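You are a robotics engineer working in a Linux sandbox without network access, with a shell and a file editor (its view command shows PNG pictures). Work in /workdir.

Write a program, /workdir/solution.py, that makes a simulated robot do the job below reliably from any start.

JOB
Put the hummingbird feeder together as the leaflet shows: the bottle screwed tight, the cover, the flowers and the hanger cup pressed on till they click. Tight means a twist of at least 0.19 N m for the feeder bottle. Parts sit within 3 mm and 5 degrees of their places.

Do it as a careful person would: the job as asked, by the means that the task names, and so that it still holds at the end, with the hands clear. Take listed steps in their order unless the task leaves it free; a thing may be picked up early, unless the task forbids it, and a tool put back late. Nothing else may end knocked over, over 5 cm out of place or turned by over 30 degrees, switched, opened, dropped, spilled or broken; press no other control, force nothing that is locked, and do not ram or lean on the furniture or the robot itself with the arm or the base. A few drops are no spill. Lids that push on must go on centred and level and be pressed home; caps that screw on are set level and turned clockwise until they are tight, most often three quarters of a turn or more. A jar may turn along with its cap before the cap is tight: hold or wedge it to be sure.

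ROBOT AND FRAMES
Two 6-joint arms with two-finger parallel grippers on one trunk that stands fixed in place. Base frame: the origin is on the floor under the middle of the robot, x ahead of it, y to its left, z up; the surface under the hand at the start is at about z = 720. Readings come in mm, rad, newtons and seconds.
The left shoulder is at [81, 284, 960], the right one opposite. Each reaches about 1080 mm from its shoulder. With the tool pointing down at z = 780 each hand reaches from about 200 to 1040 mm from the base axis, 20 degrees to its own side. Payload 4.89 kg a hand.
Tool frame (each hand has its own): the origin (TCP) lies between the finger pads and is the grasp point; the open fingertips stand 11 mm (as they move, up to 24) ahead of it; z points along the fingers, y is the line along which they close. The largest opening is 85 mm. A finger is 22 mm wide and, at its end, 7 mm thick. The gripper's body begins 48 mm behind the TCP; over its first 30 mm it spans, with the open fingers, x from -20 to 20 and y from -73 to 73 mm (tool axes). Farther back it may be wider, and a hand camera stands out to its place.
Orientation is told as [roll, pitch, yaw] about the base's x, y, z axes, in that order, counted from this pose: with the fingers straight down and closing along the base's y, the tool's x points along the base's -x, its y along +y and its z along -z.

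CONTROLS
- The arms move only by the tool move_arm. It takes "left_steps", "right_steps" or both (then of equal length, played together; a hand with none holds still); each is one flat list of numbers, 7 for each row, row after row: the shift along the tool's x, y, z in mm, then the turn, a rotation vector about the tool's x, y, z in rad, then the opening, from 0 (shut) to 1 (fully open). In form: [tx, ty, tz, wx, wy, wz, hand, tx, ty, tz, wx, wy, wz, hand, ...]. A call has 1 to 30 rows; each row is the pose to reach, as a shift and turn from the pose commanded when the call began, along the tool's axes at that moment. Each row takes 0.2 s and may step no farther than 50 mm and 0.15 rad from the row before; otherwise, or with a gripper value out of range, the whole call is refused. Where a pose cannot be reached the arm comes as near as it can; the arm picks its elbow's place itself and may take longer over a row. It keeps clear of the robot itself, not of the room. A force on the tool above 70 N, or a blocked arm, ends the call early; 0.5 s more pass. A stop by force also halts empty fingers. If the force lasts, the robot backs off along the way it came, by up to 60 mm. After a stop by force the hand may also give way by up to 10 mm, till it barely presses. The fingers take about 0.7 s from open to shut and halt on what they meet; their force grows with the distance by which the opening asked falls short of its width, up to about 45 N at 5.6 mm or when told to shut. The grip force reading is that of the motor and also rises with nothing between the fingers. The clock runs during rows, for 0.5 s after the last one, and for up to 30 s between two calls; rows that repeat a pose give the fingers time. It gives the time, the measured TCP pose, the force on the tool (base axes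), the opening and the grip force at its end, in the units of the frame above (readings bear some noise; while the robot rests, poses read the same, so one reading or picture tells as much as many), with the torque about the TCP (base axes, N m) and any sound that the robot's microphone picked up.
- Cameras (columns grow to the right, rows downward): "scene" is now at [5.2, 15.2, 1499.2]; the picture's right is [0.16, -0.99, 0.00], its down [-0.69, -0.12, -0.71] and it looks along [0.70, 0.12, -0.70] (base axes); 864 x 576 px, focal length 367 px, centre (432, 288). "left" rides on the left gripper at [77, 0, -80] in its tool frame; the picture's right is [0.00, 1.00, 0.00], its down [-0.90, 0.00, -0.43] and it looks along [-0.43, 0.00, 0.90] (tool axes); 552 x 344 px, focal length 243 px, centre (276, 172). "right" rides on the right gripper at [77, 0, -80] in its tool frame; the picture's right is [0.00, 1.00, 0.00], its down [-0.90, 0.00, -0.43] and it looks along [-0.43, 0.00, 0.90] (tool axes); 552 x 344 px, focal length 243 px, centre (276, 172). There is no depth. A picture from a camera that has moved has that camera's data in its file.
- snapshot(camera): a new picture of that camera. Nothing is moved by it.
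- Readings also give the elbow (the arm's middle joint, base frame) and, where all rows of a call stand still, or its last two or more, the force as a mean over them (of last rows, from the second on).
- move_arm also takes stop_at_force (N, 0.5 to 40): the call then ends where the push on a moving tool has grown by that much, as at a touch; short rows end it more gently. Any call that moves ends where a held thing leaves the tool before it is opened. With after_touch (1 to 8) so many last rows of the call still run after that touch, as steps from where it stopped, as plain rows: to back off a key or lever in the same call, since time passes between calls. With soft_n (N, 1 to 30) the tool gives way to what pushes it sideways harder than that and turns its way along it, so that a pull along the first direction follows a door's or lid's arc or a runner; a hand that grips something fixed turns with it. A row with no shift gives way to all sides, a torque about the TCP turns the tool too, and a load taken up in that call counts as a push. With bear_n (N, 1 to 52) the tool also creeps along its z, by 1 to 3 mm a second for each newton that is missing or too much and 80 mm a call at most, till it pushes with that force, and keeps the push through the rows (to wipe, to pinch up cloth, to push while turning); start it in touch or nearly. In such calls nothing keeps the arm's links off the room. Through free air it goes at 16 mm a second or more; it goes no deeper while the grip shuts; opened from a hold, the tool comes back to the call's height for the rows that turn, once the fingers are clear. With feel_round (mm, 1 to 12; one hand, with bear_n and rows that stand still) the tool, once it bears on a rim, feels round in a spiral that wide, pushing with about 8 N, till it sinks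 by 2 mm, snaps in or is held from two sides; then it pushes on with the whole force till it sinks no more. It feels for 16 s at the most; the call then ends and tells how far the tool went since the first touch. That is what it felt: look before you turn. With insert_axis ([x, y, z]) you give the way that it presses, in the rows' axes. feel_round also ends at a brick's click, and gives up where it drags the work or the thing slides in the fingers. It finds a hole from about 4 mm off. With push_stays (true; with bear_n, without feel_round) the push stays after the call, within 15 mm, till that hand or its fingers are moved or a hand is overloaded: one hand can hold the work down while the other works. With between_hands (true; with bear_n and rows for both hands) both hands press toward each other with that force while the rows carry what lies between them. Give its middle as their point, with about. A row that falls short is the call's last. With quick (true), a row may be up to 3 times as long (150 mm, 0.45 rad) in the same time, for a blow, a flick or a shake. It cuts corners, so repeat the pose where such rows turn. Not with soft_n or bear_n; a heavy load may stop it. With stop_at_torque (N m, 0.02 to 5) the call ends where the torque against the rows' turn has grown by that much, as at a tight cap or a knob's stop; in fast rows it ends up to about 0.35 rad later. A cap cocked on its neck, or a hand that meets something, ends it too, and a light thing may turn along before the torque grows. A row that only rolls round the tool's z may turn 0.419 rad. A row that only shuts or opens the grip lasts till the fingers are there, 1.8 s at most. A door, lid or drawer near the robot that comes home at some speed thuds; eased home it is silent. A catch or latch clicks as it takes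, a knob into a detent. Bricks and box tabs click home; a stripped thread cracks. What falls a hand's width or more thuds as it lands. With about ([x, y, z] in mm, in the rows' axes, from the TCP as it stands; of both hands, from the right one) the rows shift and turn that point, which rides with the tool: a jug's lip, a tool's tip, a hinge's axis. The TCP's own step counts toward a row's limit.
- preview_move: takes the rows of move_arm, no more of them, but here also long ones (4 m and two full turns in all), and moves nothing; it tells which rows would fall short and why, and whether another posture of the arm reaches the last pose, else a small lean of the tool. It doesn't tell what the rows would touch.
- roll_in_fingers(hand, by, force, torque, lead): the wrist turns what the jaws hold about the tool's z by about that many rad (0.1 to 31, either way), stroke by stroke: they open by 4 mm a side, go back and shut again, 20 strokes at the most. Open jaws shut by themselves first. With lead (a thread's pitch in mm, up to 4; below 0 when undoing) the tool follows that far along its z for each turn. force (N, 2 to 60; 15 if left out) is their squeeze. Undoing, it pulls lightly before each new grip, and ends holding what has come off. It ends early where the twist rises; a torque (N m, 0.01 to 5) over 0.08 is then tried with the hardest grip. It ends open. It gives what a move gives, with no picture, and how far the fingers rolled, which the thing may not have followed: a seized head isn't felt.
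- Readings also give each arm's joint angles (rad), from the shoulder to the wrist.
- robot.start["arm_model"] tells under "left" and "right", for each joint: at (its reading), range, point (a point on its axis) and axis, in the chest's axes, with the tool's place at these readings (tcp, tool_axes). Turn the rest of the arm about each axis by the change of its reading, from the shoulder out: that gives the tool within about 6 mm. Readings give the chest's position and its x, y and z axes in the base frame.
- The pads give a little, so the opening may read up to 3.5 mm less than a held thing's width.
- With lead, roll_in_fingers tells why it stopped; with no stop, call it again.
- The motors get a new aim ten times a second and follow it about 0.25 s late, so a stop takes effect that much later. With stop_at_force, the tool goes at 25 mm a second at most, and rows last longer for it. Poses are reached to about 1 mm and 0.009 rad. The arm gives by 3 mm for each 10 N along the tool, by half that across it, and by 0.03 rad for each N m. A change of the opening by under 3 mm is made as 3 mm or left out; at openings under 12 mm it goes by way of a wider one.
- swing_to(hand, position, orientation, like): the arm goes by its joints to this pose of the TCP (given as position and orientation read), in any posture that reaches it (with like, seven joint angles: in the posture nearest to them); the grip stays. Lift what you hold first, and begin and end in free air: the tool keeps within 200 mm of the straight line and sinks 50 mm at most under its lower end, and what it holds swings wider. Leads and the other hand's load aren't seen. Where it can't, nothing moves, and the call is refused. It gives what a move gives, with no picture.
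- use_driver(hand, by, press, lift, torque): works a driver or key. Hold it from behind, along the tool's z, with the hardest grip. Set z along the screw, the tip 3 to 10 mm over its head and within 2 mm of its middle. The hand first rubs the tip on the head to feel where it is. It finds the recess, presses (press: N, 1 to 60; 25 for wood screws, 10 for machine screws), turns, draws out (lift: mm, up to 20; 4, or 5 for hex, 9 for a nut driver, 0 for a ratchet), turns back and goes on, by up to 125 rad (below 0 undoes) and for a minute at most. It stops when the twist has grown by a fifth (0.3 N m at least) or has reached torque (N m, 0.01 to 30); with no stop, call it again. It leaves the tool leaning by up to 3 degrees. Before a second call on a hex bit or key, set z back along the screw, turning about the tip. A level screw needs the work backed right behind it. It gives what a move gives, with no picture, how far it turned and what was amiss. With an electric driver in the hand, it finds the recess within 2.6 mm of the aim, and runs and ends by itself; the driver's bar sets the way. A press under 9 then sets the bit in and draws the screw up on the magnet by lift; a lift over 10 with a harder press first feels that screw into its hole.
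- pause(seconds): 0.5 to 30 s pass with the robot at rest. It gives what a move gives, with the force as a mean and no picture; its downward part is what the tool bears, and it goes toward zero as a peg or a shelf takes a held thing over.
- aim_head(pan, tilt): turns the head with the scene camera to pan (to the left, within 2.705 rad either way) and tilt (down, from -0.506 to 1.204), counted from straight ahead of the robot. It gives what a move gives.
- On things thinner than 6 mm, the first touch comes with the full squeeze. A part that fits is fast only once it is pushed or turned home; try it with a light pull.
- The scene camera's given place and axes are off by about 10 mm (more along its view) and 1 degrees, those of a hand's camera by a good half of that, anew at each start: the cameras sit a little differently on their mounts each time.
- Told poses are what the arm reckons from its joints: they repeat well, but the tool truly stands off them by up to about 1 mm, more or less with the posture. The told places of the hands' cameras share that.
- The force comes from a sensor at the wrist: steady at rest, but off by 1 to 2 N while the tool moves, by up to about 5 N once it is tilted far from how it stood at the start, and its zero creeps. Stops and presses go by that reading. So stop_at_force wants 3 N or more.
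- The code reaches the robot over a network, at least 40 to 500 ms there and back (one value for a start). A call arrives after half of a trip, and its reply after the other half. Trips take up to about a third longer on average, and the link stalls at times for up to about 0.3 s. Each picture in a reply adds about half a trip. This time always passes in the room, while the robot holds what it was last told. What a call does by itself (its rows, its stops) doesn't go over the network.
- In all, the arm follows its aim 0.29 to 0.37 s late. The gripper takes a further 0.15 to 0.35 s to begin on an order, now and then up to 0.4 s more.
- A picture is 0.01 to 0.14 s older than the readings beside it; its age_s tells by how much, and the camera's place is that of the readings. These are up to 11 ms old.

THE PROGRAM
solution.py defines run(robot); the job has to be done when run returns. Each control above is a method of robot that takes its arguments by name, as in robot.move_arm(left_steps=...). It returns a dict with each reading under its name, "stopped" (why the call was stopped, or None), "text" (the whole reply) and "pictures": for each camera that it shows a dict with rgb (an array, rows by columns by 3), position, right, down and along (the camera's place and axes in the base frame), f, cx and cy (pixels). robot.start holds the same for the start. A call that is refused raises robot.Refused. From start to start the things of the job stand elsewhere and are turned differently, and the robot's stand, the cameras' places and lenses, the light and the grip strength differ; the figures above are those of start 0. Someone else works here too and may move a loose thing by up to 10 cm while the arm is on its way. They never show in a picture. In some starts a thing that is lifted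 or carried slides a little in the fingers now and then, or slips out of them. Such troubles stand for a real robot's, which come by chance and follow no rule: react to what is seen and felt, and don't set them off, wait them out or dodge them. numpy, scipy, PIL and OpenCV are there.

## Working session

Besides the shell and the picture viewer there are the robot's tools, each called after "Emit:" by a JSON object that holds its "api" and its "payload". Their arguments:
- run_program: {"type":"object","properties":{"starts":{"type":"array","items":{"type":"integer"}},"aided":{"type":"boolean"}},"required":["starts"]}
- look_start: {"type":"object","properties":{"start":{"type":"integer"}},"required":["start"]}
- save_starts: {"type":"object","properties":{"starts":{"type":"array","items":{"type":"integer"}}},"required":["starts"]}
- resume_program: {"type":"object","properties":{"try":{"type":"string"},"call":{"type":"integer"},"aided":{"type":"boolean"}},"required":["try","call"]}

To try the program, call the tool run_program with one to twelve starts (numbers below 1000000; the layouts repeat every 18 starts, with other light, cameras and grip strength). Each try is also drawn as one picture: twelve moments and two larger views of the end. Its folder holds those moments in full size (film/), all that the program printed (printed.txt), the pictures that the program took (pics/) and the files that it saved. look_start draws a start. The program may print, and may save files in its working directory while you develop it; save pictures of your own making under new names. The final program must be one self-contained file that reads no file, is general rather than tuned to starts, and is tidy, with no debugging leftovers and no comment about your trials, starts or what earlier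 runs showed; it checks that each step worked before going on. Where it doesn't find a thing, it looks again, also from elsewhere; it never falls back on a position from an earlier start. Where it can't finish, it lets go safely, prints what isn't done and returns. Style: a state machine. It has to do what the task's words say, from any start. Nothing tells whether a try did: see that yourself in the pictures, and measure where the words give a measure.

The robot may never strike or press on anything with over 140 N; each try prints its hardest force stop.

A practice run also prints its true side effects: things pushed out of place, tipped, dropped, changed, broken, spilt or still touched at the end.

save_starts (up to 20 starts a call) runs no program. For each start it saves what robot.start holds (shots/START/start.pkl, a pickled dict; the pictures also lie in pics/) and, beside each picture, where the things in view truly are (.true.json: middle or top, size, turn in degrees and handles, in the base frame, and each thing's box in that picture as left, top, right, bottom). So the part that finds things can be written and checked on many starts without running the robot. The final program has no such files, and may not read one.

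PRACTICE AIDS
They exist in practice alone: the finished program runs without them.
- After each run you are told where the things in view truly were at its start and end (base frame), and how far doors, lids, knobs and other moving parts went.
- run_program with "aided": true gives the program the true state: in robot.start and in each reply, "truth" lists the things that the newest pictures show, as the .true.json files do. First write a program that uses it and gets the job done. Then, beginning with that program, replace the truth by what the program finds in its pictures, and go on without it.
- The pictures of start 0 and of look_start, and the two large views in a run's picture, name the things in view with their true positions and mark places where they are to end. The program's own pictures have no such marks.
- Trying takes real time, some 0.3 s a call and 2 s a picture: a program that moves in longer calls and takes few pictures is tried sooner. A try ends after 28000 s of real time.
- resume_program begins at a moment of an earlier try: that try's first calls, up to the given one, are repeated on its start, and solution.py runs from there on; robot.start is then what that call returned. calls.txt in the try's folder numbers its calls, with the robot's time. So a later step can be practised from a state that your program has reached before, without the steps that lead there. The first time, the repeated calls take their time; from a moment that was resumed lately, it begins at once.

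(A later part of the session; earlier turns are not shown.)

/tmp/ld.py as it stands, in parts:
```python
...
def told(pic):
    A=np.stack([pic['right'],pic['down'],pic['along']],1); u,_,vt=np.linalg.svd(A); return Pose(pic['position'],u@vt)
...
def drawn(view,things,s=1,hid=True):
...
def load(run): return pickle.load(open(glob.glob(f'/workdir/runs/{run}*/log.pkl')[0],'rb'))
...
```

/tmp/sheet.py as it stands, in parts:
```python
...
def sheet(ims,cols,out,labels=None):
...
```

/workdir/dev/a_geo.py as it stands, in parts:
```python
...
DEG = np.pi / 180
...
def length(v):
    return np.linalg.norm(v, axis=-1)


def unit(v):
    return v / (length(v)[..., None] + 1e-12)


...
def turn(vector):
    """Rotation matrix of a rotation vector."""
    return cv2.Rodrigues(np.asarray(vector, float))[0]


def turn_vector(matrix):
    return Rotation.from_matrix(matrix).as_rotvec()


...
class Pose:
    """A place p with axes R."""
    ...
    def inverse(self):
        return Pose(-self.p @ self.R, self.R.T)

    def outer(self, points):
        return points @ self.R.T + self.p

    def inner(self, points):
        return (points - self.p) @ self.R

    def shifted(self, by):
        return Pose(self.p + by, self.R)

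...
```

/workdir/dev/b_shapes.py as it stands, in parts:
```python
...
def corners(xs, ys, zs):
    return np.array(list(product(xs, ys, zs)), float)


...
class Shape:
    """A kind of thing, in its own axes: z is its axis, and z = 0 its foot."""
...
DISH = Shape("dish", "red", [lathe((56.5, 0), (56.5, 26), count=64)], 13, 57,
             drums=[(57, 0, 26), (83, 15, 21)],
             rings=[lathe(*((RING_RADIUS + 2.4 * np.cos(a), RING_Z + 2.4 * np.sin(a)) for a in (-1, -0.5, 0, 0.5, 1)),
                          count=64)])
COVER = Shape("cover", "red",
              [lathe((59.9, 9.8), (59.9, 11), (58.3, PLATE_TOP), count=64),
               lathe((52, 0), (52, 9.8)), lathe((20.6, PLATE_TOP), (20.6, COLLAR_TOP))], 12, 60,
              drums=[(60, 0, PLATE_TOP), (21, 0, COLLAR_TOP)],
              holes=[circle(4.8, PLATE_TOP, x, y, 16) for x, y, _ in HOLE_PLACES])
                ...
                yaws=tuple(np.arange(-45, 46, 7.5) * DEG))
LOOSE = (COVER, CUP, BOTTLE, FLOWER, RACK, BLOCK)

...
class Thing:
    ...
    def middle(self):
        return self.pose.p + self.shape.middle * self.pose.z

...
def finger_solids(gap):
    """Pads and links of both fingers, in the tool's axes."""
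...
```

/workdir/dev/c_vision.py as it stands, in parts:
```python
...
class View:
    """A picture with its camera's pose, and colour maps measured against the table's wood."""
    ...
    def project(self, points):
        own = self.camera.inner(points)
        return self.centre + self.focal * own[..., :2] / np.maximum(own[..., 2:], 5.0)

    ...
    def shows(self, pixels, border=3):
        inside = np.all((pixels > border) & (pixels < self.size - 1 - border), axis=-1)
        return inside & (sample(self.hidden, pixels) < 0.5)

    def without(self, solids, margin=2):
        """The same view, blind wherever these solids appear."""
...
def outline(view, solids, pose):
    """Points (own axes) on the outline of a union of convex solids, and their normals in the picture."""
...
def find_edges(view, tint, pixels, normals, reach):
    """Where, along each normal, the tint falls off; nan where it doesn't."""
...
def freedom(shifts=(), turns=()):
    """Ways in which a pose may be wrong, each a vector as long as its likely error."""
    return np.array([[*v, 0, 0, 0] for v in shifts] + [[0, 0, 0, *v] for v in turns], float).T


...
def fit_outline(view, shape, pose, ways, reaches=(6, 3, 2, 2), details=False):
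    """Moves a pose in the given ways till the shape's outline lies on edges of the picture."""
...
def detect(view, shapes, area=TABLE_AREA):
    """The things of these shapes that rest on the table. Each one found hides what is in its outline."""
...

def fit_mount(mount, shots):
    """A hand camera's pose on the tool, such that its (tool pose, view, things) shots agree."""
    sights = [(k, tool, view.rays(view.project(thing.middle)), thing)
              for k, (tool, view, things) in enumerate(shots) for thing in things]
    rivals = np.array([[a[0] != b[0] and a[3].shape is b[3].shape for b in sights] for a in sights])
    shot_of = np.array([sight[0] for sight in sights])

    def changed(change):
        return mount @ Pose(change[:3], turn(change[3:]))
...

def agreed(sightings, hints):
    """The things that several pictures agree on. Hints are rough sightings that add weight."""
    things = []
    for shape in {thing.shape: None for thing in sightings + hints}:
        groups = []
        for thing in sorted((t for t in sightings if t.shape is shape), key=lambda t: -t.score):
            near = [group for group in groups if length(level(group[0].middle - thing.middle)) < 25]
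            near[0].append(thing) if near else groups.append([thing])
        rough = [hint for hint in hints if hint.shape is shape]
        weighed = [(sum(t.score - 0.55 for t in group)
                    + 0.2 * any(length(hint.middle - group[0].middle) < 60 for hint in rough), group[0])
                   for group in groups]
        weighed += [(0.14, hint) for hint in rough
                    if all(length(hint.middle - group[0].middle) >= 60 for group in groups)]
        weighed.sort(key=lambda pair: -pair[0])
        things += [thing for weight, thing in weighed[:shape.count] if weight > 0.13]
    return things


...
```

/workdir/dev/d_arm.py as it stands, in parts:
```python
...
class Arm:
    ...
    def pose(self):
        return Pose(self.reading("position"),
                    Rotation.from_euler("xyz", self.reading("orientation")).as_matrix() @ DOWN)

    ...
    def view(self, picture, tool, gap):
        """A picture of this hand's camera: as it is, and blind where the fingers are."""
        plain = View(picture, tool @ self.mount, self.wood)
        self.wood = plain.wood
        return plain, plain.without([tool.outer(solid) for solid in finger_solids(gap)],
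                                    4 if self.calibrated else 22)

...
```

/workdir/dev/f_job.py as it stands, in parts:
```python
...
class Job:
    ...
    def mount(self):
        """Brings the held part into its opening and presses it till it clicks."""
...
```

```bash
cd /workdir; sed -n 301,600p dev/f_job.py; cat dev/harness.py; cat /tmp/ld.py /tmp/sheet.py /tmp/t4.py
```

```text
        self.park(self.other(self.arm))
        return self.approach

    def approach(self):
        """Brings the hand over the part and looks again, till what it sees bears out the grasp."""
        arm = self.arm
        for _ in range(4):
            arm.opening = max(self.grasp.opening, 62)
            self.travel(arm, self.grasp.standoff)
            before = self.part.middle
            if not self.look_for_part(arm, 130):
                arm.opening = FULL_GAP
                self.travel(arm, viewpoint(arm, level(before) + TABLE * Z, 380, self.room(arm)))
                if not self.look_for_part(arm, 200):
                    self.things = [thing for thing in self.things if thing is not self.part]
                    self.dish_lost()
                    raise Setback(f"the {self.part.shape.name} is not where it was")
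                return self.choose
            self.grasp = self.plan_grasp(arm, turning=6)
            if self.grasp is None:
                return self.choose
            if length(self.grasp.standoff.p - arm.pose.p) < 25 and arm.pose.angle_to(self.grasp.pose) < 0.3:
                return self.pick
        raise Setback(f"the {self.part.shape.name} does not stay in place")

    def dish_lost(self):
        if self.part is self.feeder:
            self.feeder = None

    def pick(self):
        arm, grasp, part = self.arm, self.grasp, self.part
        arm.opening = grasp.opening
        arm.move(grasp.standoff)
        arm.move(grasp.standoff.toward(grasp.pose, 0.3))
        for _ in range(2):
            if not arm.feel(grasp.pose, 7) or length(arm.pose.p - grasp.pose.p) < 1.5:
                break
        else:
            raise Setback(f"the fingers met something on the way to the {part.shape.name}")
        arm.set_gap(0)
        pose = arm.pose.inverse() @ part.pose
        off_centre = (grasp.pose.inverse() @ part.pose).p[1] - pose.p[1]
        arm.load = Thing(part.shape, pose.shifted(off_centre * Y))
        self.check_load(arm)
        self.things = [thing for thing in self.things if thing is not part]
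        arm.move(raised(arm, arm.pose, arm.pose.p[2] + 12))
        arm.move(grasp.standoff)
        if part is self.feeder:
            self.check_load(arm)
            return self.lay_down
        self.look_at_load(arm)
        return self.mount if grasp.direct else self.lay_down

    def lay_down(self):
        """Puts the held thing on a free place: the dish for the work, a part for a better grasp."""
        arm = self.arm
        shape, gap = arm.load.shape, self.grasp.opening
        pose = self.laying(arm, arm.load, gap)[1]
        if pose is None:
            raise Setback(f"there is no place for the {shape.name}")
        tool = pose @ arm.load.pose.inverse()
        self.travel(arm, tool.shifted(35 * Z), self.part)
        self.check_load(arm)
        arm.feel(tool.shifted((-3 if shape is DISH else -0.5) * Z), 5)
        thing = Thing(shape, on_table(shape, arm.held.middle, pose.R))
        self.let_go(arm, gap)
        if shape is DISH:
            self.feeder, self.dish_placed = thing, True
        else:
            self.things.append(thing)
        return self.choose

    def line_up(self, arm, place, yaw, nudge):
        """Brings the held part over its opening, by what the hand camera shows of both."""
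        fitting, shape = FITTINGS[arm.load.shape], arm.load.shape

        def tool_at(height):
            foot = self.feeder.pose.outer(level(place) + height * Z) + nudge
            return upright_poses(arm.held.pose, foot, [yaw])[0] @ arm.load.pose.inverse()

        height = fitting.missed + 24
        for _ in range(6):
            goal = tool_at(height)
            if shape is COVER:
                sides = [goal.shifted(50 * Z + side * 135 * unit(level(goal.y))) for side in (-1, 1)]
                goal = max(sides, key=lambda pose: min(self.room(arm).along(arm, [pose], arm.gap, arm.load), 30)
                           - 0.01 * length(pose.p - arm.pose.p))
            self.travel(arm, goal)
            if not self.track_feeder(self.look_at_load(arm)):
                self.find_feeder(self.other(arm))
                self.park(self.other(arm))
                height = fitting.missed + 24
            elif shape is COVER:
                self.travel(arm, tool_at(fitting.missed + 24))
                return tool_at
            elif height < fitting.missed + 24 and length(tool_at(height).p - arm.pose.p) < 2.5:
                return tool_at
            else:
                height = fitting.missed + 9
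        raise Setback(f"the {shape.name} could not be lined up")

    def mount(self):
        """Brings the held part into its opening and presses it till it clicks."""
        arm = self.arm
        shape, fitting = arm.load.shape, FITTINGS[arm.load.shape]
        pose = self.mounting(arm, arm.load, self.grasp.width + 8, turning=0.5)[1]
        if pose is None:
            raise Setback(f"the {shape.name} can't be brought to its place from this grasp")
        place = min(self.openings(shape), key=lambda place: length(self.feeder.pose.outer(place) - pose.p))
        yaw, clicks = bearing(pose.x), self.link.clicks

        def height():
            return arm.held.pose.p[2] - TABLE

        for dx, dy in NUDGES:
            ahead = unit(level((pose @ arm.load.pose.inverse()).x))
            tool_at = self.line_up(arm, place, yaw, fitting.play * (dx * ahead + dy * np.cross(Z, ahead)))
            arm.move(tool_at(fitting.missed + 4))
            inside = (fitting.missed + fitting.entered) / 2
            for force in (4, 6) if shape is FLOWER else (5, 9, 12):
                if height() > fitting.entered + 1.5:
                    arm.feel(tool_at(fitting.entered - 5), force, 2.0)
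            self.check_load(arm)
            if height() < inside + 3 * (shape is COVER):
                for force in fitting.forces:
                    if self.link.clicks == clicks:
                        arm.press(force)
                if self.link.clicks > clicks or shape is BOTTLE:
                    break
            arm.move(tool_at(fitting.missed + 12))
        else:
            raise Setback(f"the {shape.name} did not go in")
        R = turn(bearing(arm.held.pose.x) * Z)
        self.let_go(arm, self.grasp.width + (10 if shape is FLOWER else 18))
        if shape is COVER:
            self.feeder = Thing(BASE, Pose(self.feeder.pose.p, R))
        else:
            self.mounted.append(Thing(shape, Pose(place, self.feeder.pose.R.T @ R)))
        print(f"the {shape.name} is {'in the collar' if shape is BOTTLE else 'on: it clicked'}")
        return self.choose

    def over_bottle(self, arm, height, wrist):
        """The hand pointing down over the bottle, with its last joint at this angle (clockwise less)."""
        joints = arm.solve(Pose(self.feeder.pose.p + height * Z, DOWN))
        if joints is None:
            return None
        return arm.chain(np.append(joints[:5], wrist * arm.side))[0]

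    def measure_bottle(self, arm):
        """Looks down on the standing bottle and takes its height."""
        bottle = next(thing for thing in self.mounted if thing.shape is BOTTLE)
        arm.opening = FULL_GAP
        for attempt, wrist in enumerate((0.0, 1.5, -1.5)):
            self.travel(arm, self.over_bottle(arm, BOTTLE_START + BOTTLE_TOP + 60, wrist))
            view = arm.view(*arm.photograph())[1]
            if self.track_feeder(view):
                fits = [fit_outline(view, BOTTLE, self.feeder.pose @ Pose(z * Z), freedom([X, Y, 5 * Z]))
                        for z in (BOTTLE_SEAT, BOTTLE_START, COVER_SEAT + COLLAR_TOP)]
                fit = max(fits, key=lambda fit: fit.support)
                if fit.support > 0.45:
                    bottle.pose = Pose((fit.pose.p[2] - TABLE) * Z)
                    return bottle.pose.p[2]
            elif attempt == 0:
                self.find_feeder(arm)
        self.mounted.remove(bottle)
        self.tight = False
        raise Setback("the bottle does not stand in the collar")

    def holding_pose(self, holder, turner):
        """The pose in which shut fingertips press on the cover between two flowers."""
        sweep = [turner.solve(self.over_bottle(turner, BOTTLE_SEAT + 124, wrist)) for wrist in np.linspace(-2.4, 2.4, 9)]
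        room = Room(self.room(holder).things, np.vstack([turner.balls(joints, 72) for joints in sweep]))
        options = []
        for k, lean, aside in product(range(4), (40, 34, 46), (0, -15, 15)):
            outward = heading(bearing(self.feeder.pose.x) + (45 + 90 * k) * DEG)
            R = axes_from(-turn(aside * DEG * Z) @ outward * np.sin(lean * DEG) - Z * np.cos(lean * DEG), -Z)
            pose = Pose(self.feeder.pose.p + 51 * outward + (COVER_SEAT + PLATE_TOP) * Z - R @ (11, 0, 24), R)
            clear = room.along(holder, [pose.shifted(12 * Z), pose.shifted(25 * Z - 50 * pose.z)], 0)
            if clear > 3:
                options.append((holder.strain(holder.solve(pose.shifted(12 * Z))) + 40 / clear + abs(aside) / 5
                                + abs(lean - 40) / 5, pose))
        return min(options, key=lambda option: option[0], default=(np.inf, None))

    def screw(self):
        """One hand holds the cover down while the other turns the bottle till the twist says tight."""
        pairs = [(turner, self.other(turner)) for turner in self.arms
                 if self.over_bottle(turner, BOTTLE_START + BOTTLE_TOP + 60, 0) is not None]
        if not pairs:
            raise Setback("no hand reaches over the bottle")
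        turner, holder = min(pairs, key=lambda pair: self.holding_pose(pair[1], pair[0])[0] + (pair[0] is not self.arm))
        self.park(holder)
        height = self.measure_bottle(turner)
        pose = self.holding_pose(holder, turner)[1]
        if pose is None:
            raise Setback("no hand can hold the cover")
        holder.opening = 0
        self.travel(holder, pose.shifted(25 * Z - 50 * pose.z))
        holder.move(pose.shifted(10 * Z))
        holder.feel(pose.shifted(-6 * Z), 5, 2.0)
        if abs(holder.pose.p[2] - pose.p[2]) > 4:
            raise Setback("the holding hand did not meet the cover")
        holder.press(18, push_stays=True)
        self.track_feeder(turner.view(*turner.photograph())[1])
        torque, turned = self.turn_bottle(turner, height)
        turner.move(turner.pose.shifted(90 * Z))
        holder.move(pose.shifted(10 * Z))
        holder.move(pose.shifted(25 * Z - 50 * pose.z))
        self.park(holder)
        height = self.measure_bottle(turner)
        print(f"the bottle took {turned / 2 / np.pi:.1f} turns and {torque:.2f} N m; "
              f"it stands {height - BOTTLE_SEAT:+.1f} mm off its seat")
        if torque < TIGHT_TORQUE or height > BOTTLE_SEAT + 4:
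            raise Setback("the bottle is not tight")
        self.tight, self.arm = True, turner
        next(thing for thing in self.mounted if thing.shape is BOTTLE).pose = Pose(BOTTLE_SEAT * Z)
        return self.choose

    def turn_bottle(self, arm, height):
        """Turns clockwise, stroke by stroke, going down with the thread. Gives the last twist and the angle."""
        def screwed(angle):
            sink = min(THREAD_PITCH * angle / 2 / np.pi, max(height - BOTTLE_SEAT + 1, 0))
            return arm.pose.turned(turn(-angle * Z), arm.pose.p).shifted(-sink * Z)

        def wrist():
            return arm.joints[5] * arm.side

        turned, twist = 0.0, 0.0
        arm.opening = 72
        arm.follow(swing(arm, arm.pose, self.over_bottle(arm, arm.pose.p[2] - TABLE, 2.3), True))
        if arm.feel(self.over_bottle(arm, height + 124, 2.3), 8):
            raise Setback("the fingers met the bottle's top")
        while turned < 28:
            zero = arm.reading("torque")[2]
            arm.set_gap(0)
            if abs(arm.gap - 54) > 6:
                raise Setback("the bottle is not between the fingers")
            begin, sunk = wrist(), arm.pose.p[2]
            if twist < 0.1:
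                arm.play([screwed(angle) for angle in np.arange(1, 31) * 0.14], stop_at_torque=0.1)
                twist = abs(arm.reading("torque")[2] - zero)
            while twist < TIGHT_TORQUE and wrist() > -2.6 and (twist > 0.1 or wrist() > -1.7):
                arm.play([screwed(0.12 if twist < 0.1 else 0.04 if twist < 0.26 else 0.015)] * 3)
                twist = max(abs(arm.reading("torque")[2] - zero), 0.0)
            turned += begin - wrist()
            height -= sunk - arm.pose.p[2]
            arm.set_gap(72)
            if twist >= TIGHT_TORQUE:
                break
            arm.follow(swing(arm, arm.pose, self.over_bottle(arm, height + 124, 2.3), True))
        return twist, turned

    def inspect(self):
        """A last look at the feeder: every part has to show at its place."""
        arm = self.arm
        arm.opening = FULL_GAP
        self.travel(arm, viewpoint(arm, self.feeder.pose.p + 110 * Z, 330, self.room(arm), leans=(20, 30, 10, 0)))
        view = arm.view(*arm.photograph())[1]
        self.track_feeder(view)
        return self.finish

    def recover(self):
        """After a setback: frees the hands, and goes on from what is known."""
        for arm in self.arms:
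            if arm.load is None and arm.pose.p[2] < 1000:
                arm.set_gap(arm.gap + 12 if 8 < arm.gap < 60 and arm.opening == 0 else arm.gap)
                arm.move(raised(arm, arm.pose.shifted(-25 * arm.pose.z), arm.pose.p[2] + 60))
        if self.arm and self.arm.load:
            self.check_load(self.arm)
            return self.lay_down
        return self.choose

    def finish(self):
        """Puts down what is still held, takes the hands away, and tells what is not done."""
        for arm in self.arms:
            try:
                if arm.load:
                    arm.feel(arm.pose.shifted((TABLE - arm.pose.p[2]) * Z), 5)
                    self.let_go(arm, arm.gap + 15)
                self.park(arm)
            except Setback as setback:
                print(f"finish: {setback}")
        print("not done: " + "; ".join(self.unfinished()) if self.unfinished() else "the feeder is put together")


def run(robot):
    Job(robot).run()


# ==== dev harness
import pickle as _pk, time as _time, traceback as _tb
_LOG=[]; _run=run; _T={}
_NAMES={'feeder dish':'dish','feeder cover':'cover','feeder flower':'flower','feeder bottle':'bottle','hanger cup':'cup'}
_call=Link.call
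def _logged(self,control,**a):
    rep=_call(self,control,**a)
    _T['n']=_T.get('n',0)+1
    extra=[l for l in rep['text'].split('\n') if l.strip() and not l.startswith(('clock','left_','right_','chest','head','left joints','right joints','stopped in'))]
    if control=='snapshot':
        _T['truth']=rep.get('truth')
        _LOG.append(dict(n=_T['n'],cam=a['camera'],pic=rep['pictures'][a['camera']],truth=rep.get('truth'),tag=_T.get('state'),
            read={k:v for k,v in self.readings.items() if k.startswith(('left_','right_'))},notes=[]))
    else:
        h='left' if 'left_steps' in a else 'right'
        r=self.readings
        opts={k:v for k,v in a.items() if not k.endswith('steps') and k!='insert_axis'}
        _F.write(f"{_T['n']} t{r['clock']} {control} {h} n{len(a.get(h+'_steps',[]))//7} {opts} p{r[h+'_position']} F{r[h+'_contact_force']} Tz{r[h+'_torque'][2]} gap{r[h+'_finger_gap']} {(rep['stopped'] or '')[:70]} {extra or ''}\n"); _F.flush()
    return rep
Link.call=_logged
def _dbg(*a):
    _F.write('   # '+' '.join(str(x) for x in a)+'\n'); _F.flush()
def _cmp(t):
    n='cover' if t.shape is BASE else t.shape.name
    c=t.pose.p+t.pose.z*{'dish':13,'cover':16.5,'flower':12,'bottle':80,'cup':29.5,'flower block':9,'bottle block':12,'dish with cover':35.8}.get(t.shape.name,0)
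    s=f"{t.shape.name} {c.round(1)} tilt{t.tilt/DEG:.1f} s{t.score:.2f}"
    T=[T for T in _T.get('truth') or [] if _NAMES.get(T['name'],T['name'])==n]
    if T:
        T=min(T,key=lambda T:length(c-T['centre'])); s+=f" ERR{(c-T['centre']).round(1)} truetilt{T['tilt']}"
    if _LOG: _LOG[-1]['notes'].append((t.shape.name,t.pose.p,t.pose.R))
    return s
_detect=detect
def detect(view,shapes,area=TABLE_AREA):
    r=_detect(view,shapes,area)
    if _T.get('state')!='survey':
        _LOG[-1]['camera']=(view.camera.p,view.camera.R)
        for t in r: _dbg('pic',len(_LOG)-1,'det',_cmp(t))
    return r
_fit_held=fit_held
def fit_held(view,shape,tool,expected,*a,**k):
    f=_fit_held(view,shape,tool,expected,*a,**k); _LOG[-1]['camera']=(view.camera.p,view.camera.R)
    _LOG[-1]['expected']=(shape.name,expected.p,expected.R)
    _dbg('pic',len(_LOG)-1,'held',_cmp(Thing(shape,f.pose,f.support)),f'seen{f.seen:.2f} surp{f.surprise:.1f} dfoot',((f.pose.p-expected.p)@tool.R).round(1),'dang',round(angle_between(f.pose.z,expected.z)/DEG,1))
    return f
def _wrap(name):
    f=getattr(Job,name)
    def g(self,*a,**k):
        _T['state']=name; _dbg('STATE',name,f'cpu{_time.process_time():.0f}')
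        r=f(self,*a,**k)
        if name=='survey':
            _T['truth']=[T for e in _LOG for T in e['truth'] or []]
            for t in self.things: _dbg('map',_cmp(t))
            for arm in self.arms: _dbg('mount',arm.name,arm.mount.p.round(2),turn_vector(arm.mount.R).round(4))
        return r
    g.__name__=name
    setattr(Job,name,g)
for _n in Job.STATES if hasattr(Job,'STATES') else ('survey','choose','approach','pick','lay_down','mount','screw','inspect','recover','finish'):
    if hasattr(Job,_n): _wrap(_n)
_see=Job.track_feeder
def _track(self,view,*a,**k):
    r=_see(self,view,*a,**k); _LOG[-1]['camera']=(view.camera.p,view.camera.R)
    _dbg('pic',len(_LOG)-1,'feeder',r,_cmp(self.feeder),f'yaw{bearing(self.feeder.pose.x)/DEG:.1f}'); return r
Job.track_feeder=_track
def run(robot):
    global _F
    _F=open('trace.txt','w')
    import builtins; _p=builtins.print
    globals()['print']=lambda *a:(_p(*a),_dbg('PRINT',*a))
    try: _run(robot)
    except Exception: _p(_tb.format_exc()[-900:]); _dbg(_tb.format_exc())
    finally: _pk.dump(_LOG,open('log.pkl','wb'))
import pickle,sys,time
sys.path.insert(0,'/tmp')
from sheet import sheet
import glob
for f in sorted(glob.glob('/workdir/dev/[a-f]_*.py')): exec(compile(open(f).read(),f,'exec'))
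def told(pic):
    A=np.stack([pic['right'],pic['down'],pic['along']],1); u,_,vt=np.linalg.svd(A); return Pose(pic['position'],u@vt)
NAMES={'feeder dish':DISH,'feeder cover':COVER,'feeder flower':FLOWER,'feeder bottle':BOTTLE,'hanger cup':CUP,'flower block':RACK,'bottle block':BLOCK,'leaflet':LEAFLET}
def drawn(view,things,s=1,hid=True):
    im=cv2.resize(view.rgb.astype('u1'),None,fx=s,fy=s,interpolation=cv2.INTER_CUBIC)
    if hid:
        cs,_=cv2.findContours(cv2.resize(view.hidden,None,fx=s,fy=s).astype('u1'),cv2.RETR_LIST,cv2.CHAIN_APPROX_NONE); cv2.drawContours(im,cs,-1,(255,0,255),1)
    for t in things:
        for sol in [t.shape.solids]+[[h] for h in t.shape.holes]:
            o,n=outline(view,sol,t.pose)
            for p in (view.project(t.pose.outer(o))+.5)*s-.5: cv2.circle(im,tuple(np.round(p).astype(int).clip(-999,9999)),0,(0,255,255),-1)
        cv2.putText(im,f'{t.shape.name[:3]}{t.score:.2f}',tuple((view.project(t.middle)*s+8).astype(int)),0,.35,(0,0,255),1)
    return im
def ctr(t):
    return t.pose.p+t.pose.z*{'dish':13,'cover':16.5,'flower':12,'bottle':80,'cup':29.5,'flower block':9,'bottle block':12}.get(t.shape.name,0)
def toolof(e,h=None):
    h=h or e['cam']; r=e['read']
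    return Pose(r[h+'_position'],Rotation.from_euler('xyz',r[h+'_orientation']).as_matrix()@DOWN)
def load(run): return pickle.load(open(glob.glob(f'/workdir/runs/{run}*/log.pkl')[0],'rb'))
SH={s.name:s for s in (DISH,BASE,COVER,FLOWER,BOTTLE,CUP,RACK,BLOCK,LEAFLET)}
def show(e,s=1,box=None):
    v=View(e['pic'],Pose(*e['camera']) if 'camera' in e else told(e['pic']),[0,0,0])
    im=drawn(v,[Thing(SH[n],Pose(p,R)) for n,p,R in e['notes']] if 'camera' in e else [],s)
    if box: x,y,w,h=box; im=im[y*s:(y+h)*s,x*s:(x+w)*s]
    return im
import pickle,sys,numpy as np,cv2
from PIL import Image
def sheet(ims,cols,out,labels=None):
    h=max(i.shape[0] for i in ims); w=max(i.shape[1] for i in ims)
    rows=(len(ims)+cols-1)//cols
    S=np.zeros((rows*h,cols*w,3),'u1')
    for k,i in enumerate(ims):
        i=np.ascontiguousarray(i).copy()
        if labels: cv2.putText(i,str(labels[k]),(4,14),0,.45,(255,255,255),1,cv2.LINE_AA)
        S[k//cols*h:k//cols*h+i.shape[0],k%cols*w:k%cols*w+i.shape[1]]=i
    Image.fromarray(S).save(out)
exec(open('/tmp/ld.py').read())
# truth-based mounts for the 016 data, then edge data for geometry fits
OUT={}
for s in (19,22,25,28,31,32,44,48):
    L=pickle.load(open(f'/workdir/runs/016_start{s}/log.pkl','rb'))
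    for h in('left','right'):
        E=[e for e in L if e['cam']==h]; tools=[Pose(*e['pose'][h]) for e in E]
        m0=tools[0].inverse()@told(E[0]['pic']); m=m0; wood=View(E[0]['pic'],tools[0]@m).wood
        for it in range(2):
            S=[]
            for e,tool in zip(E,tools):
                v=View(e['pic'],tool@m,wood).without([tool.outer(x) for x in finger_solids(85)],20 if it==0 else 6)
                for t in detect(v,(DISH,COVER,CUP,FLOWER,RACK)):
                    T=[T for T in e['truth'] if NAMES.get(T['name']) is t.shape and length(ctr(t)-T['centre'])<30 and T['tilt'] in(0,92)]
                    if T and t.score>.7 and t.shape is not DISH and abs(t.tilt/DEG-T[0]['tilt'])<5: S.append((tool,v.rays(v.project(ctr(t)))[:2],np.array(T[0]['centre'])))
            def f(x):
                mm=m0@Pose(x[:3],turn(x[3:])); r=[]
                for tool,ray,P in S:
                    q=(tool@mm).inner(P); r+=list(q[:2]-ray*q[2])
                return np.array(r)
            r=least_squares(f,np.zeros(6),loss='soft_l1',f_scale=.7,x_scale=[1,1,1,.003,.003,.003]); m=m0@Pose(r.x[:3],turn(r.x[3:]))
        med=dict(E[0]['pic'],rgb=np.median([e['pic']['rgb'] for e in E[:5]],0))
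        v=View(med,m,wood)
        F=Shape('f','black',[finger_solids(85.2)[0],finger_solids(85.2)[3]],0,40)
        fit=fit_outline(v,F,Pose(),freedom(6*np.eye(3),.02*np.eye(3)),(12,6,3,2,2))
        print(s,h[0],len(S),'res',np.median(abs(r.fun)).round(2),'dp',(m.p-m0.p).round(1),'dr',(r.x[3:]/DEG).round(2),'| fingers',fit.pose.p.round(1),(turn_vector(fit.pose.R)/DEG).round(2),round(fit.support,2))
        OUT[s,h]=(m.p,m.R,wood)
pickle.dump(OUT,open('/tmp/mounts.pkl','wb'))
```

```bash
cd /workdir; cat > /tmp/t5.py <<'E'
exec(open('/tmp/ld.py').read())
M=pickle.load(open('/tmp/mounts.pkl','rb'))
ims=[]
for s,h in ((19,'left'),(28,'right')):
    L=pickle.load(open(f'/workdir/runs/016_start{s}/log.pkl','rb'))
    E=[e for e in L if e['cam']==h]
    m=Pose(*M[s,h][:2])
    med=dict(E[0]['pic'],rgb=np.median([e['pic']['rgb'] for e in E[:5]],0))
    v=View(med,m,M[s,h][2])
    F=Shape('f','black',[finger_solids(85.2)[0],finger_solids(85.2)[3]],0,40)
    im=drawn(v,[Thing(F,Pose())],3)
    ims.append(im[600:1032,200:1456])
sheet(ims,1,'/tmp/o.png')
E
python3 /tmp/t5.py
```

```text
(no output)
```

View /tmp/o.png

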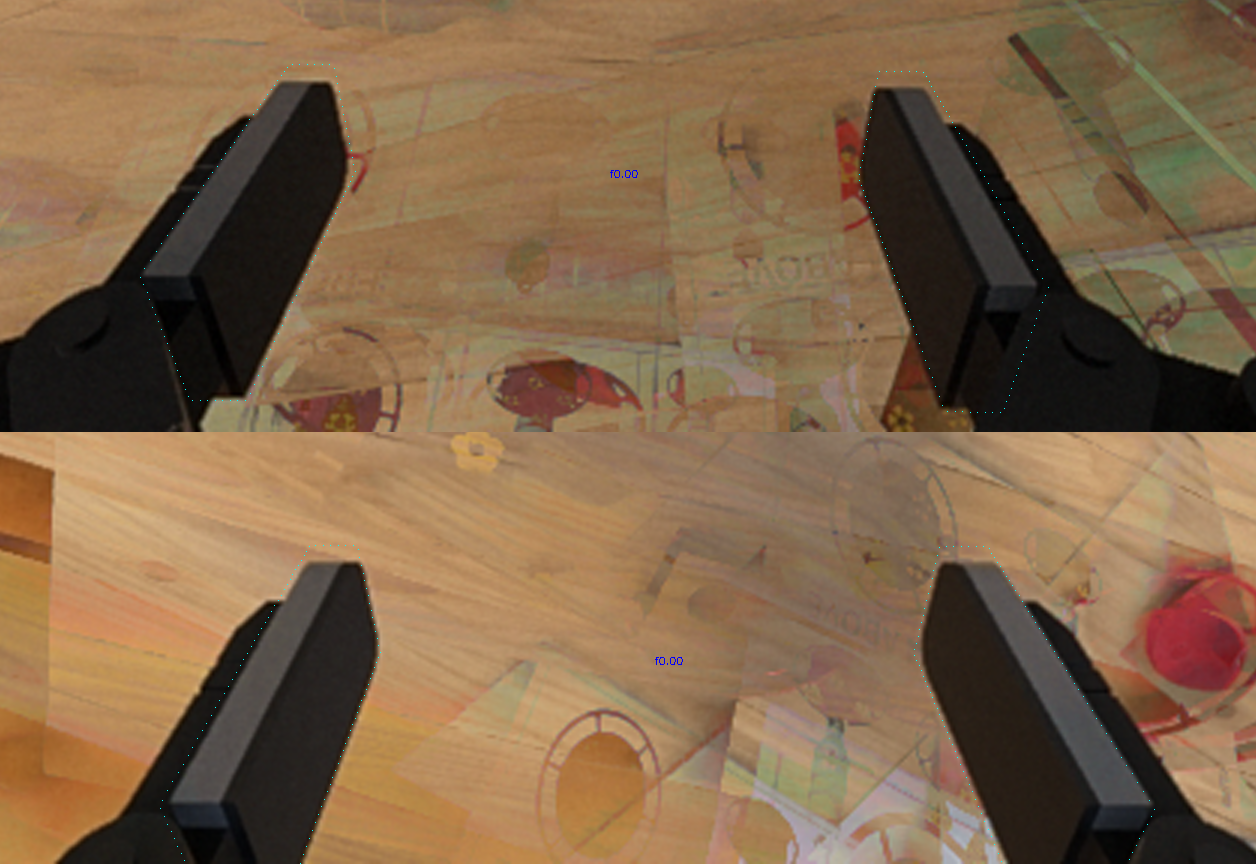

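```bash
cd /workdir; cat > /tmp/shfit.py <<'E'
exec(open('/tmp/ld.py').read())
def sdist(view,solids,pose,pix):
    D=[]
    for s in solids:
        p=view.project(pose.outer(s)); o=cv2.convexHull(p.astype('f4'),returnPoints=False)[:,0]; p=p[o]
        n=unit((np.roll(p,-1,0)-p)[:,::-1]*(1,-1)); D.append((pix@n.T-np.sum(p*n,1)).max(1))
    return np.min(D,0)
def edges(view,tint,solids,pose,reach,keep=None):
    own,n=outline(view,solids,pose); p=view.project(pose.outer(own)); ok=view.shows(p)
    if keep: ok&=keep(own)
    if not ok.any(): return np.zeros((0,2))
    e=find_edges(view,tint,p[ok],n[ok],reach); q=p[ok]+e[:,None]*n[ok]
    return q[np.isfinite(e)]
def shfit(model,x0,obs,tint,reaches=(5,3,2),keep=None,free=None):
    "obs: list of [view,pose]; free: ways for per-observation refit"
    x=np.array(x0,float)
    for reach in reaches:
        Q=[edges(v,tint,model(x),p,reach,keep) for v,p in obs]
        def f(x):
            s=model(x); return np.concatenate([sdist(v,s,p,q) for (v,p),q in zip(obs,Q) if len(q)]+[(x-x0)*.2])
        r=least_squares(f,x,loss='cauchy',f_scale=reach/4,diff_step=None,x_scale=1,jac='3-point',max_nfev=15); x=r.x
        print(x.round(2),'n',len(r.fun),'med',np.median(abs(r.fun)).round(2))
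    return x
M=pickle.load(open('/tmp/mounts.pkl','rb'))
E
cat > /tmp/t6.py <<'E'
exec(open('/tmp/shfit.py').read())
obs=[]
for s in (19,22,25,28,31,32,44,48):
    L=pickle.load(open(f'/workdir/runs/016_start{s}/log.pkl','rb'))
    for h in('left','right'):
        E=[e for e in L if e['cam']==h]
        med=dict(E[0]['pic'],rgb=np.median([e['pic']['rgb'] for e in E[:5]],0))
        obs.append([View(med,Pose(*M[s,h][:2]),M[s,h][2]),Pose()])
def model(x):
    y0,y1,tip,rc=x; w=11
    a=np.linspace(0,np.pi/2,4)
    prof=[(sx*(w-rc+rc*np.cos(t)),tip-rc+rc*np.sin(t)) for t in a for sx in(-1,1)]+[(-w,tip-37),(w,tip-37)]
    return [np.array([(px,sd*y,pz) for px,pz in prof for y in(y0,y1)]) for sd in(-1,1)]
keep=lambda o:((abs(o[:,1])<44)&(o[:,2]>-24)&((o[:,0]<0)|(o[:,2]>0)))|(o[:,2]>2)
x=shfit(model,[42.6,49.6,10.5,4],obs,'black',(6,3,2,2),keep)
F=Shape('f','black',model(x),0,40)
for v,p in obs:
    fit=fit_outline(v,F,Pose(),freedom(6*np.eye(3)),(12,6,3,2,2)); print(fit.pose.p.round(1),round(fit.support,2))
sheet([drawn(v,[Thing(F,Pose())],4)[800:1376,300:1900] for v,p in obs[:8:7]],1,'/tmp/o.png')
E
python3 /tmp/t6.py
```

```text
[42.86 49.34 10.92  5.35] n 1765 med 0.6
[42.89 49.34 11.08  5.62] n 1729 med 0.6
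[42.91 49.36 11.24  5.79] n 1719 med 0.58
[42.91 49.38 11.23  5.76] n 1718 med 0.59
[-0.7 -0.5 -0.9] 0.56
[-0.7  0.5 -1. ] 0.49
[ 0.1 -0.5 -0.4] 0.52
[-0.1 -0.2  0.1] 0.55
[ 0.1 -0.5 -0.1] 0.59
[-0.2 -0.1  0. ] 0.54
[ 0.8 -0.4  1.3] 0.58
[-0.3  0.4 -0.4] 0.57
[-0.  -0.1 -0.6] 0.59
[-0.6 -0.2 -0.8] 0.58
[ 0.2  0.1 -0. ] 0.54
[ 1.1  0.4 -0.9] 0.58
[-0.2 -0.3 -0.6] 0.56
[-0.3 -0.3 -0.4] 0.56
[ 0.1  0.1 -0.4] 0.55
[-0.1  0.4 -0.2] 0.56
```

View /tmp/o.png

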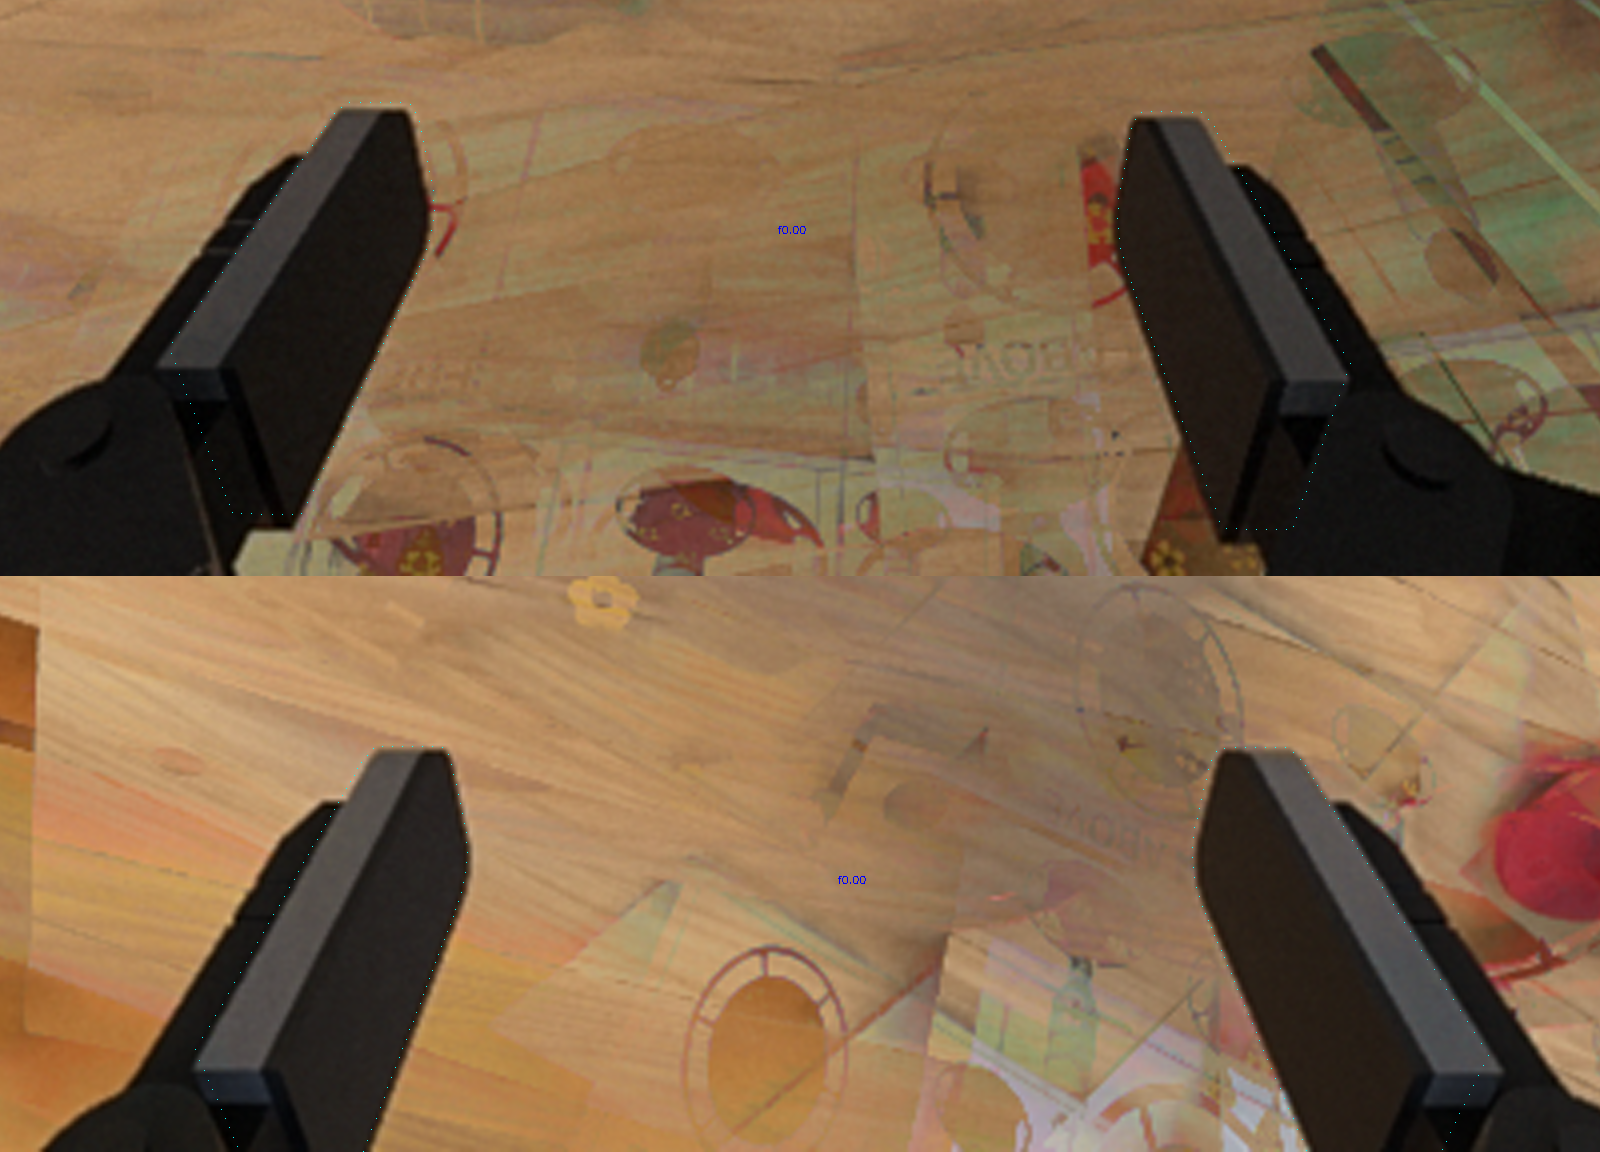

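```bash
cd /workdir; python3 - <<'E'
import re
s=open('dev/b_shapes.py').read()
s=s.replace('''LOOSE = (COVER,''','''OPEN_PADS = Shape("open pads", "black",
                  [np.vstack([corners((-11, 11), ys, [-27])]
                             + [corners(np.array([-1, 1]) * (5.2 + 5.8 * np.cos(a)), ys, [5.4 + 5.8 * np.sin(a)])
                                for a in np.arange(4) * 30 * DEG]) for ys in ((-49.4, -42.9), (42.9, 49.4))], 0, 50)
LOOSE = (COVER,''')
open('dev/b_shapes.py','w').write(s)
s=open('dev/c_vision.py').read()
a=s.index('def fit_mount'); b=s.index('def agreed')
new='''def pads_place(pictures, mount, wood):
    """Where the TCP is in a hand camera's axes, from the open fingers that stand still in its pictures."""
    view = View(dict(pictures[0], rgb=np.median([picture["rgb"] for picture in pictures], axis=0)), mount, wood)
    fits = [fit_outline(view, OPEN_PADS, Pose(start), freedom(8 * np.eye(3)), (16, 8, 4, 2, 2))
            for start in (0 * X, 7 * X, -7 * X, 7 * Y, -7 * Y, 7 * Z, -7 * Z)]
    best = max(fits, key=lambda fit: fit.support * fit.seen)
    return mount.inner(best.pose.p) if best.support > 0.4 else None


def fit_mount(mount, shots, tcp):
    """A hand camera's pose on the tool, such that its (tool pose, view, things) shots agree."""
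    sights = [(k, tool, view.rays(view.project(thing.middle)), thing)
              for k, (tool, view, things) in enumerate(shots) for thing in things]
    rivals = np.array([[a[0] != b[0] and a[3].shape is b[3].shape for b in sights] for a in sights])
    shot_of = np.array([sight[0] for sight in sights])

    def changed(change):
        return mount @ Pose(change[:3], turn(change[3:]))

    def places(change):
        cameras = [tool @ changed(change) for tool, _, _ in shots]
        starts = np.array([cameras[k].p for k in shot_of])
        rays = np.array([cameras[k].R @ ray for k, _, ray, _ in sights])
        drops = np.array([sight[3].middle[2] for sight in sights]) - starts[:, 2]
        return (starts + rays * (drops / rays[:, 2])[:, None])[:, :2]

    change, likely = np.zeros(6), np.repeat([8.0, 1.5 * DEG], 3)
    for reach in (70, 25, 8, 3):
        found = places(change) if sights else np.zeros((0, 2))
        apart = np.where(rivals, length(found[:, None] - found[None]), np.inf)
        pairs = np.array([(i, j) for i, j in combinations(range(len(sights)), 2) if apart[i, j] < reach
                          and apart[i, j] == apart[i, shot_of == shot_of[j]].min()])
        if len(pairs) < 6:
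            return mount, 0
        noise = reach / 6

        def misses(change):
            found = places(change)
            anchor = [] if tcp is None else np.tile(changed(change).outer(tcp), 16) / 0.6
            return np.concatenate([(found[pairs[:, 0]] - found[pairs[:, 1]]).ravel() / noise, anchor, change / likely])

        change = least_squares(misses, change, x_scale=likely, loss="cauchy", f_scale=1.5).x
    return changed(change), len(pairs)


'''
s=s[:a]+new+s[b:]
open('dev/c_vision.py','w').write(s)
E
cat > /tmp/t7.py <<'E'
exec(open('/tmp/ld.py').read())
M=pickle.load(open('/tmp/mounts.pkl','rb')); OUT={}
for s in (19,22,25,28,31,32,44,48):
    L=pickle.load(open(f'/workdir/runs/016_start{s}/log.pkl','rb'))
    for h in('left','right'):
        E=[e for e in L if e['cam']==h][:4]; tools=[Pose(*e['pose'][h]) for e in E]
        m=tools[0].inverse()@told(E[0]['pic']); wood=M[s,h][2]; T=Pose(*M[s,h][:2])
        for it in range(2):
            tcp=pads_place([e['pic'] for e in E],m,wood)
            if tcp is not None: m=m.shifted(-m.outer(tcp))
            sh=[]
            for e,tool in zip(E,tools):
                v=View(e['pic'],tool@m,wood).without([tool.outer(x) for x in finger_solids(85)],5)
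                sh.append((tool,v,detect(v,(DISH,)+LOOSE)))
            m,n=fit_mount(m,sh,tcp)
        d=T.inverse()@m
        print(s,h[0],tcp is not None,n,'err at tcp',m.outer(T.inner(np.zeros(3))).round(1),'at 300',(m.outer(T.inner(300*Z))-300*Z).round(1),'rot',(turn_vector(d.R)/DEG).round(2))
        OUT[s,h]=(m.p,m.R,wood)
pickle.dump(OUT,open('/tmp/mounts2.pkl','wb'))
E
time python3 /tmp/t7.py
```

```text
19 l True 14 err at tcp [0.7 0.5 0.2] at 300 [0.4 0.6 0.2] rot [-0.05  0.01  0.01]
19 r True 23 err at tcp [ 0.5 -0.5  0.1] at 300 [-0.2 -0.   0.1] rot [-0.13  0.12 -0.04]
22 l True 0 err at tcp [-0.   0.4 -0.3] at 300 [ 3.6  0.3 -0.3] rot [ 0.68  0.08 -0.22]
22 r True 22 err at tcp [ 0.2  0.2 -0.6] at 300 [ 0.1  0.4 -0.6] rot [-0.02  0.02  0.03]
25 l True 17 err at tcp [-0.1  0.5  0.1] at 300 [0.2 0.3 0.1] rot [ 0.06 -0.01 -0.05]
25 r True 14 err at tcp [ 0.2  0.1 -0.4] at 300 [-0.  -0.4 -0.4] rot [-0.04 -0.09 -0.02]
28 l True 11 err at tcp [-0.8  0.4 -1.2] at 300 [-0.3  0.8 -1.2] rot [0.09 0.04 0.09]
28 r True 22 err at tcp [ 0.4 -0.4  0.1] at 300 [ 0.1 -0.2  0.1] rot [-0.05  0.02  0.07]
31 l True 10 err at tcp [0.  0.1 0.6] at 300 [-0.3 -0.1  0.6] rot [-0.07 -0.04  0.02]
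31 r True 21 err at tcp [0.6 0.2 0.3] at 300 [ 0.7 -0.1  0.3] rot [ 0.02 -0.05 -0.03]
32 l True 17 err at tcp [-0.3 -0.1 -0.7] at 300 [ 0.7 -0.3 -0.7] rot [ 0.19 -0.08  0.06]
32 r True 12 err at tcp [-1.1 -0.4  0.4] at 300 [ 1.1 -0.1  0.4] rot [0.42 0.03 0.04]
44 l True 29 err at tcp [ 0.2  0.3 -0.4] at 300 [ 0.3  0.4 -0.4] rot [0.01 0.01 0.02]
44 r True 27 err at tcp [0.2 0.3 0.1] at 300 [0.3 0.4 0.1] rot [0.01 0.01 0.  ]
48 l True 16 err at tcp [-0.1 -0.1 -0.3] at 300 [ 0.1  0.2 -0.3] rot [ 0.04  0.06 -0.01]
48 r True 30 err at tcp [ 0.1 -0.4 -0.5] at 300 [-0.4  0.5 -0.5] rot [-0.1   0.18  0.01]
real	2m18.015s
user	2m14.095s
sys	0m1.299s
```

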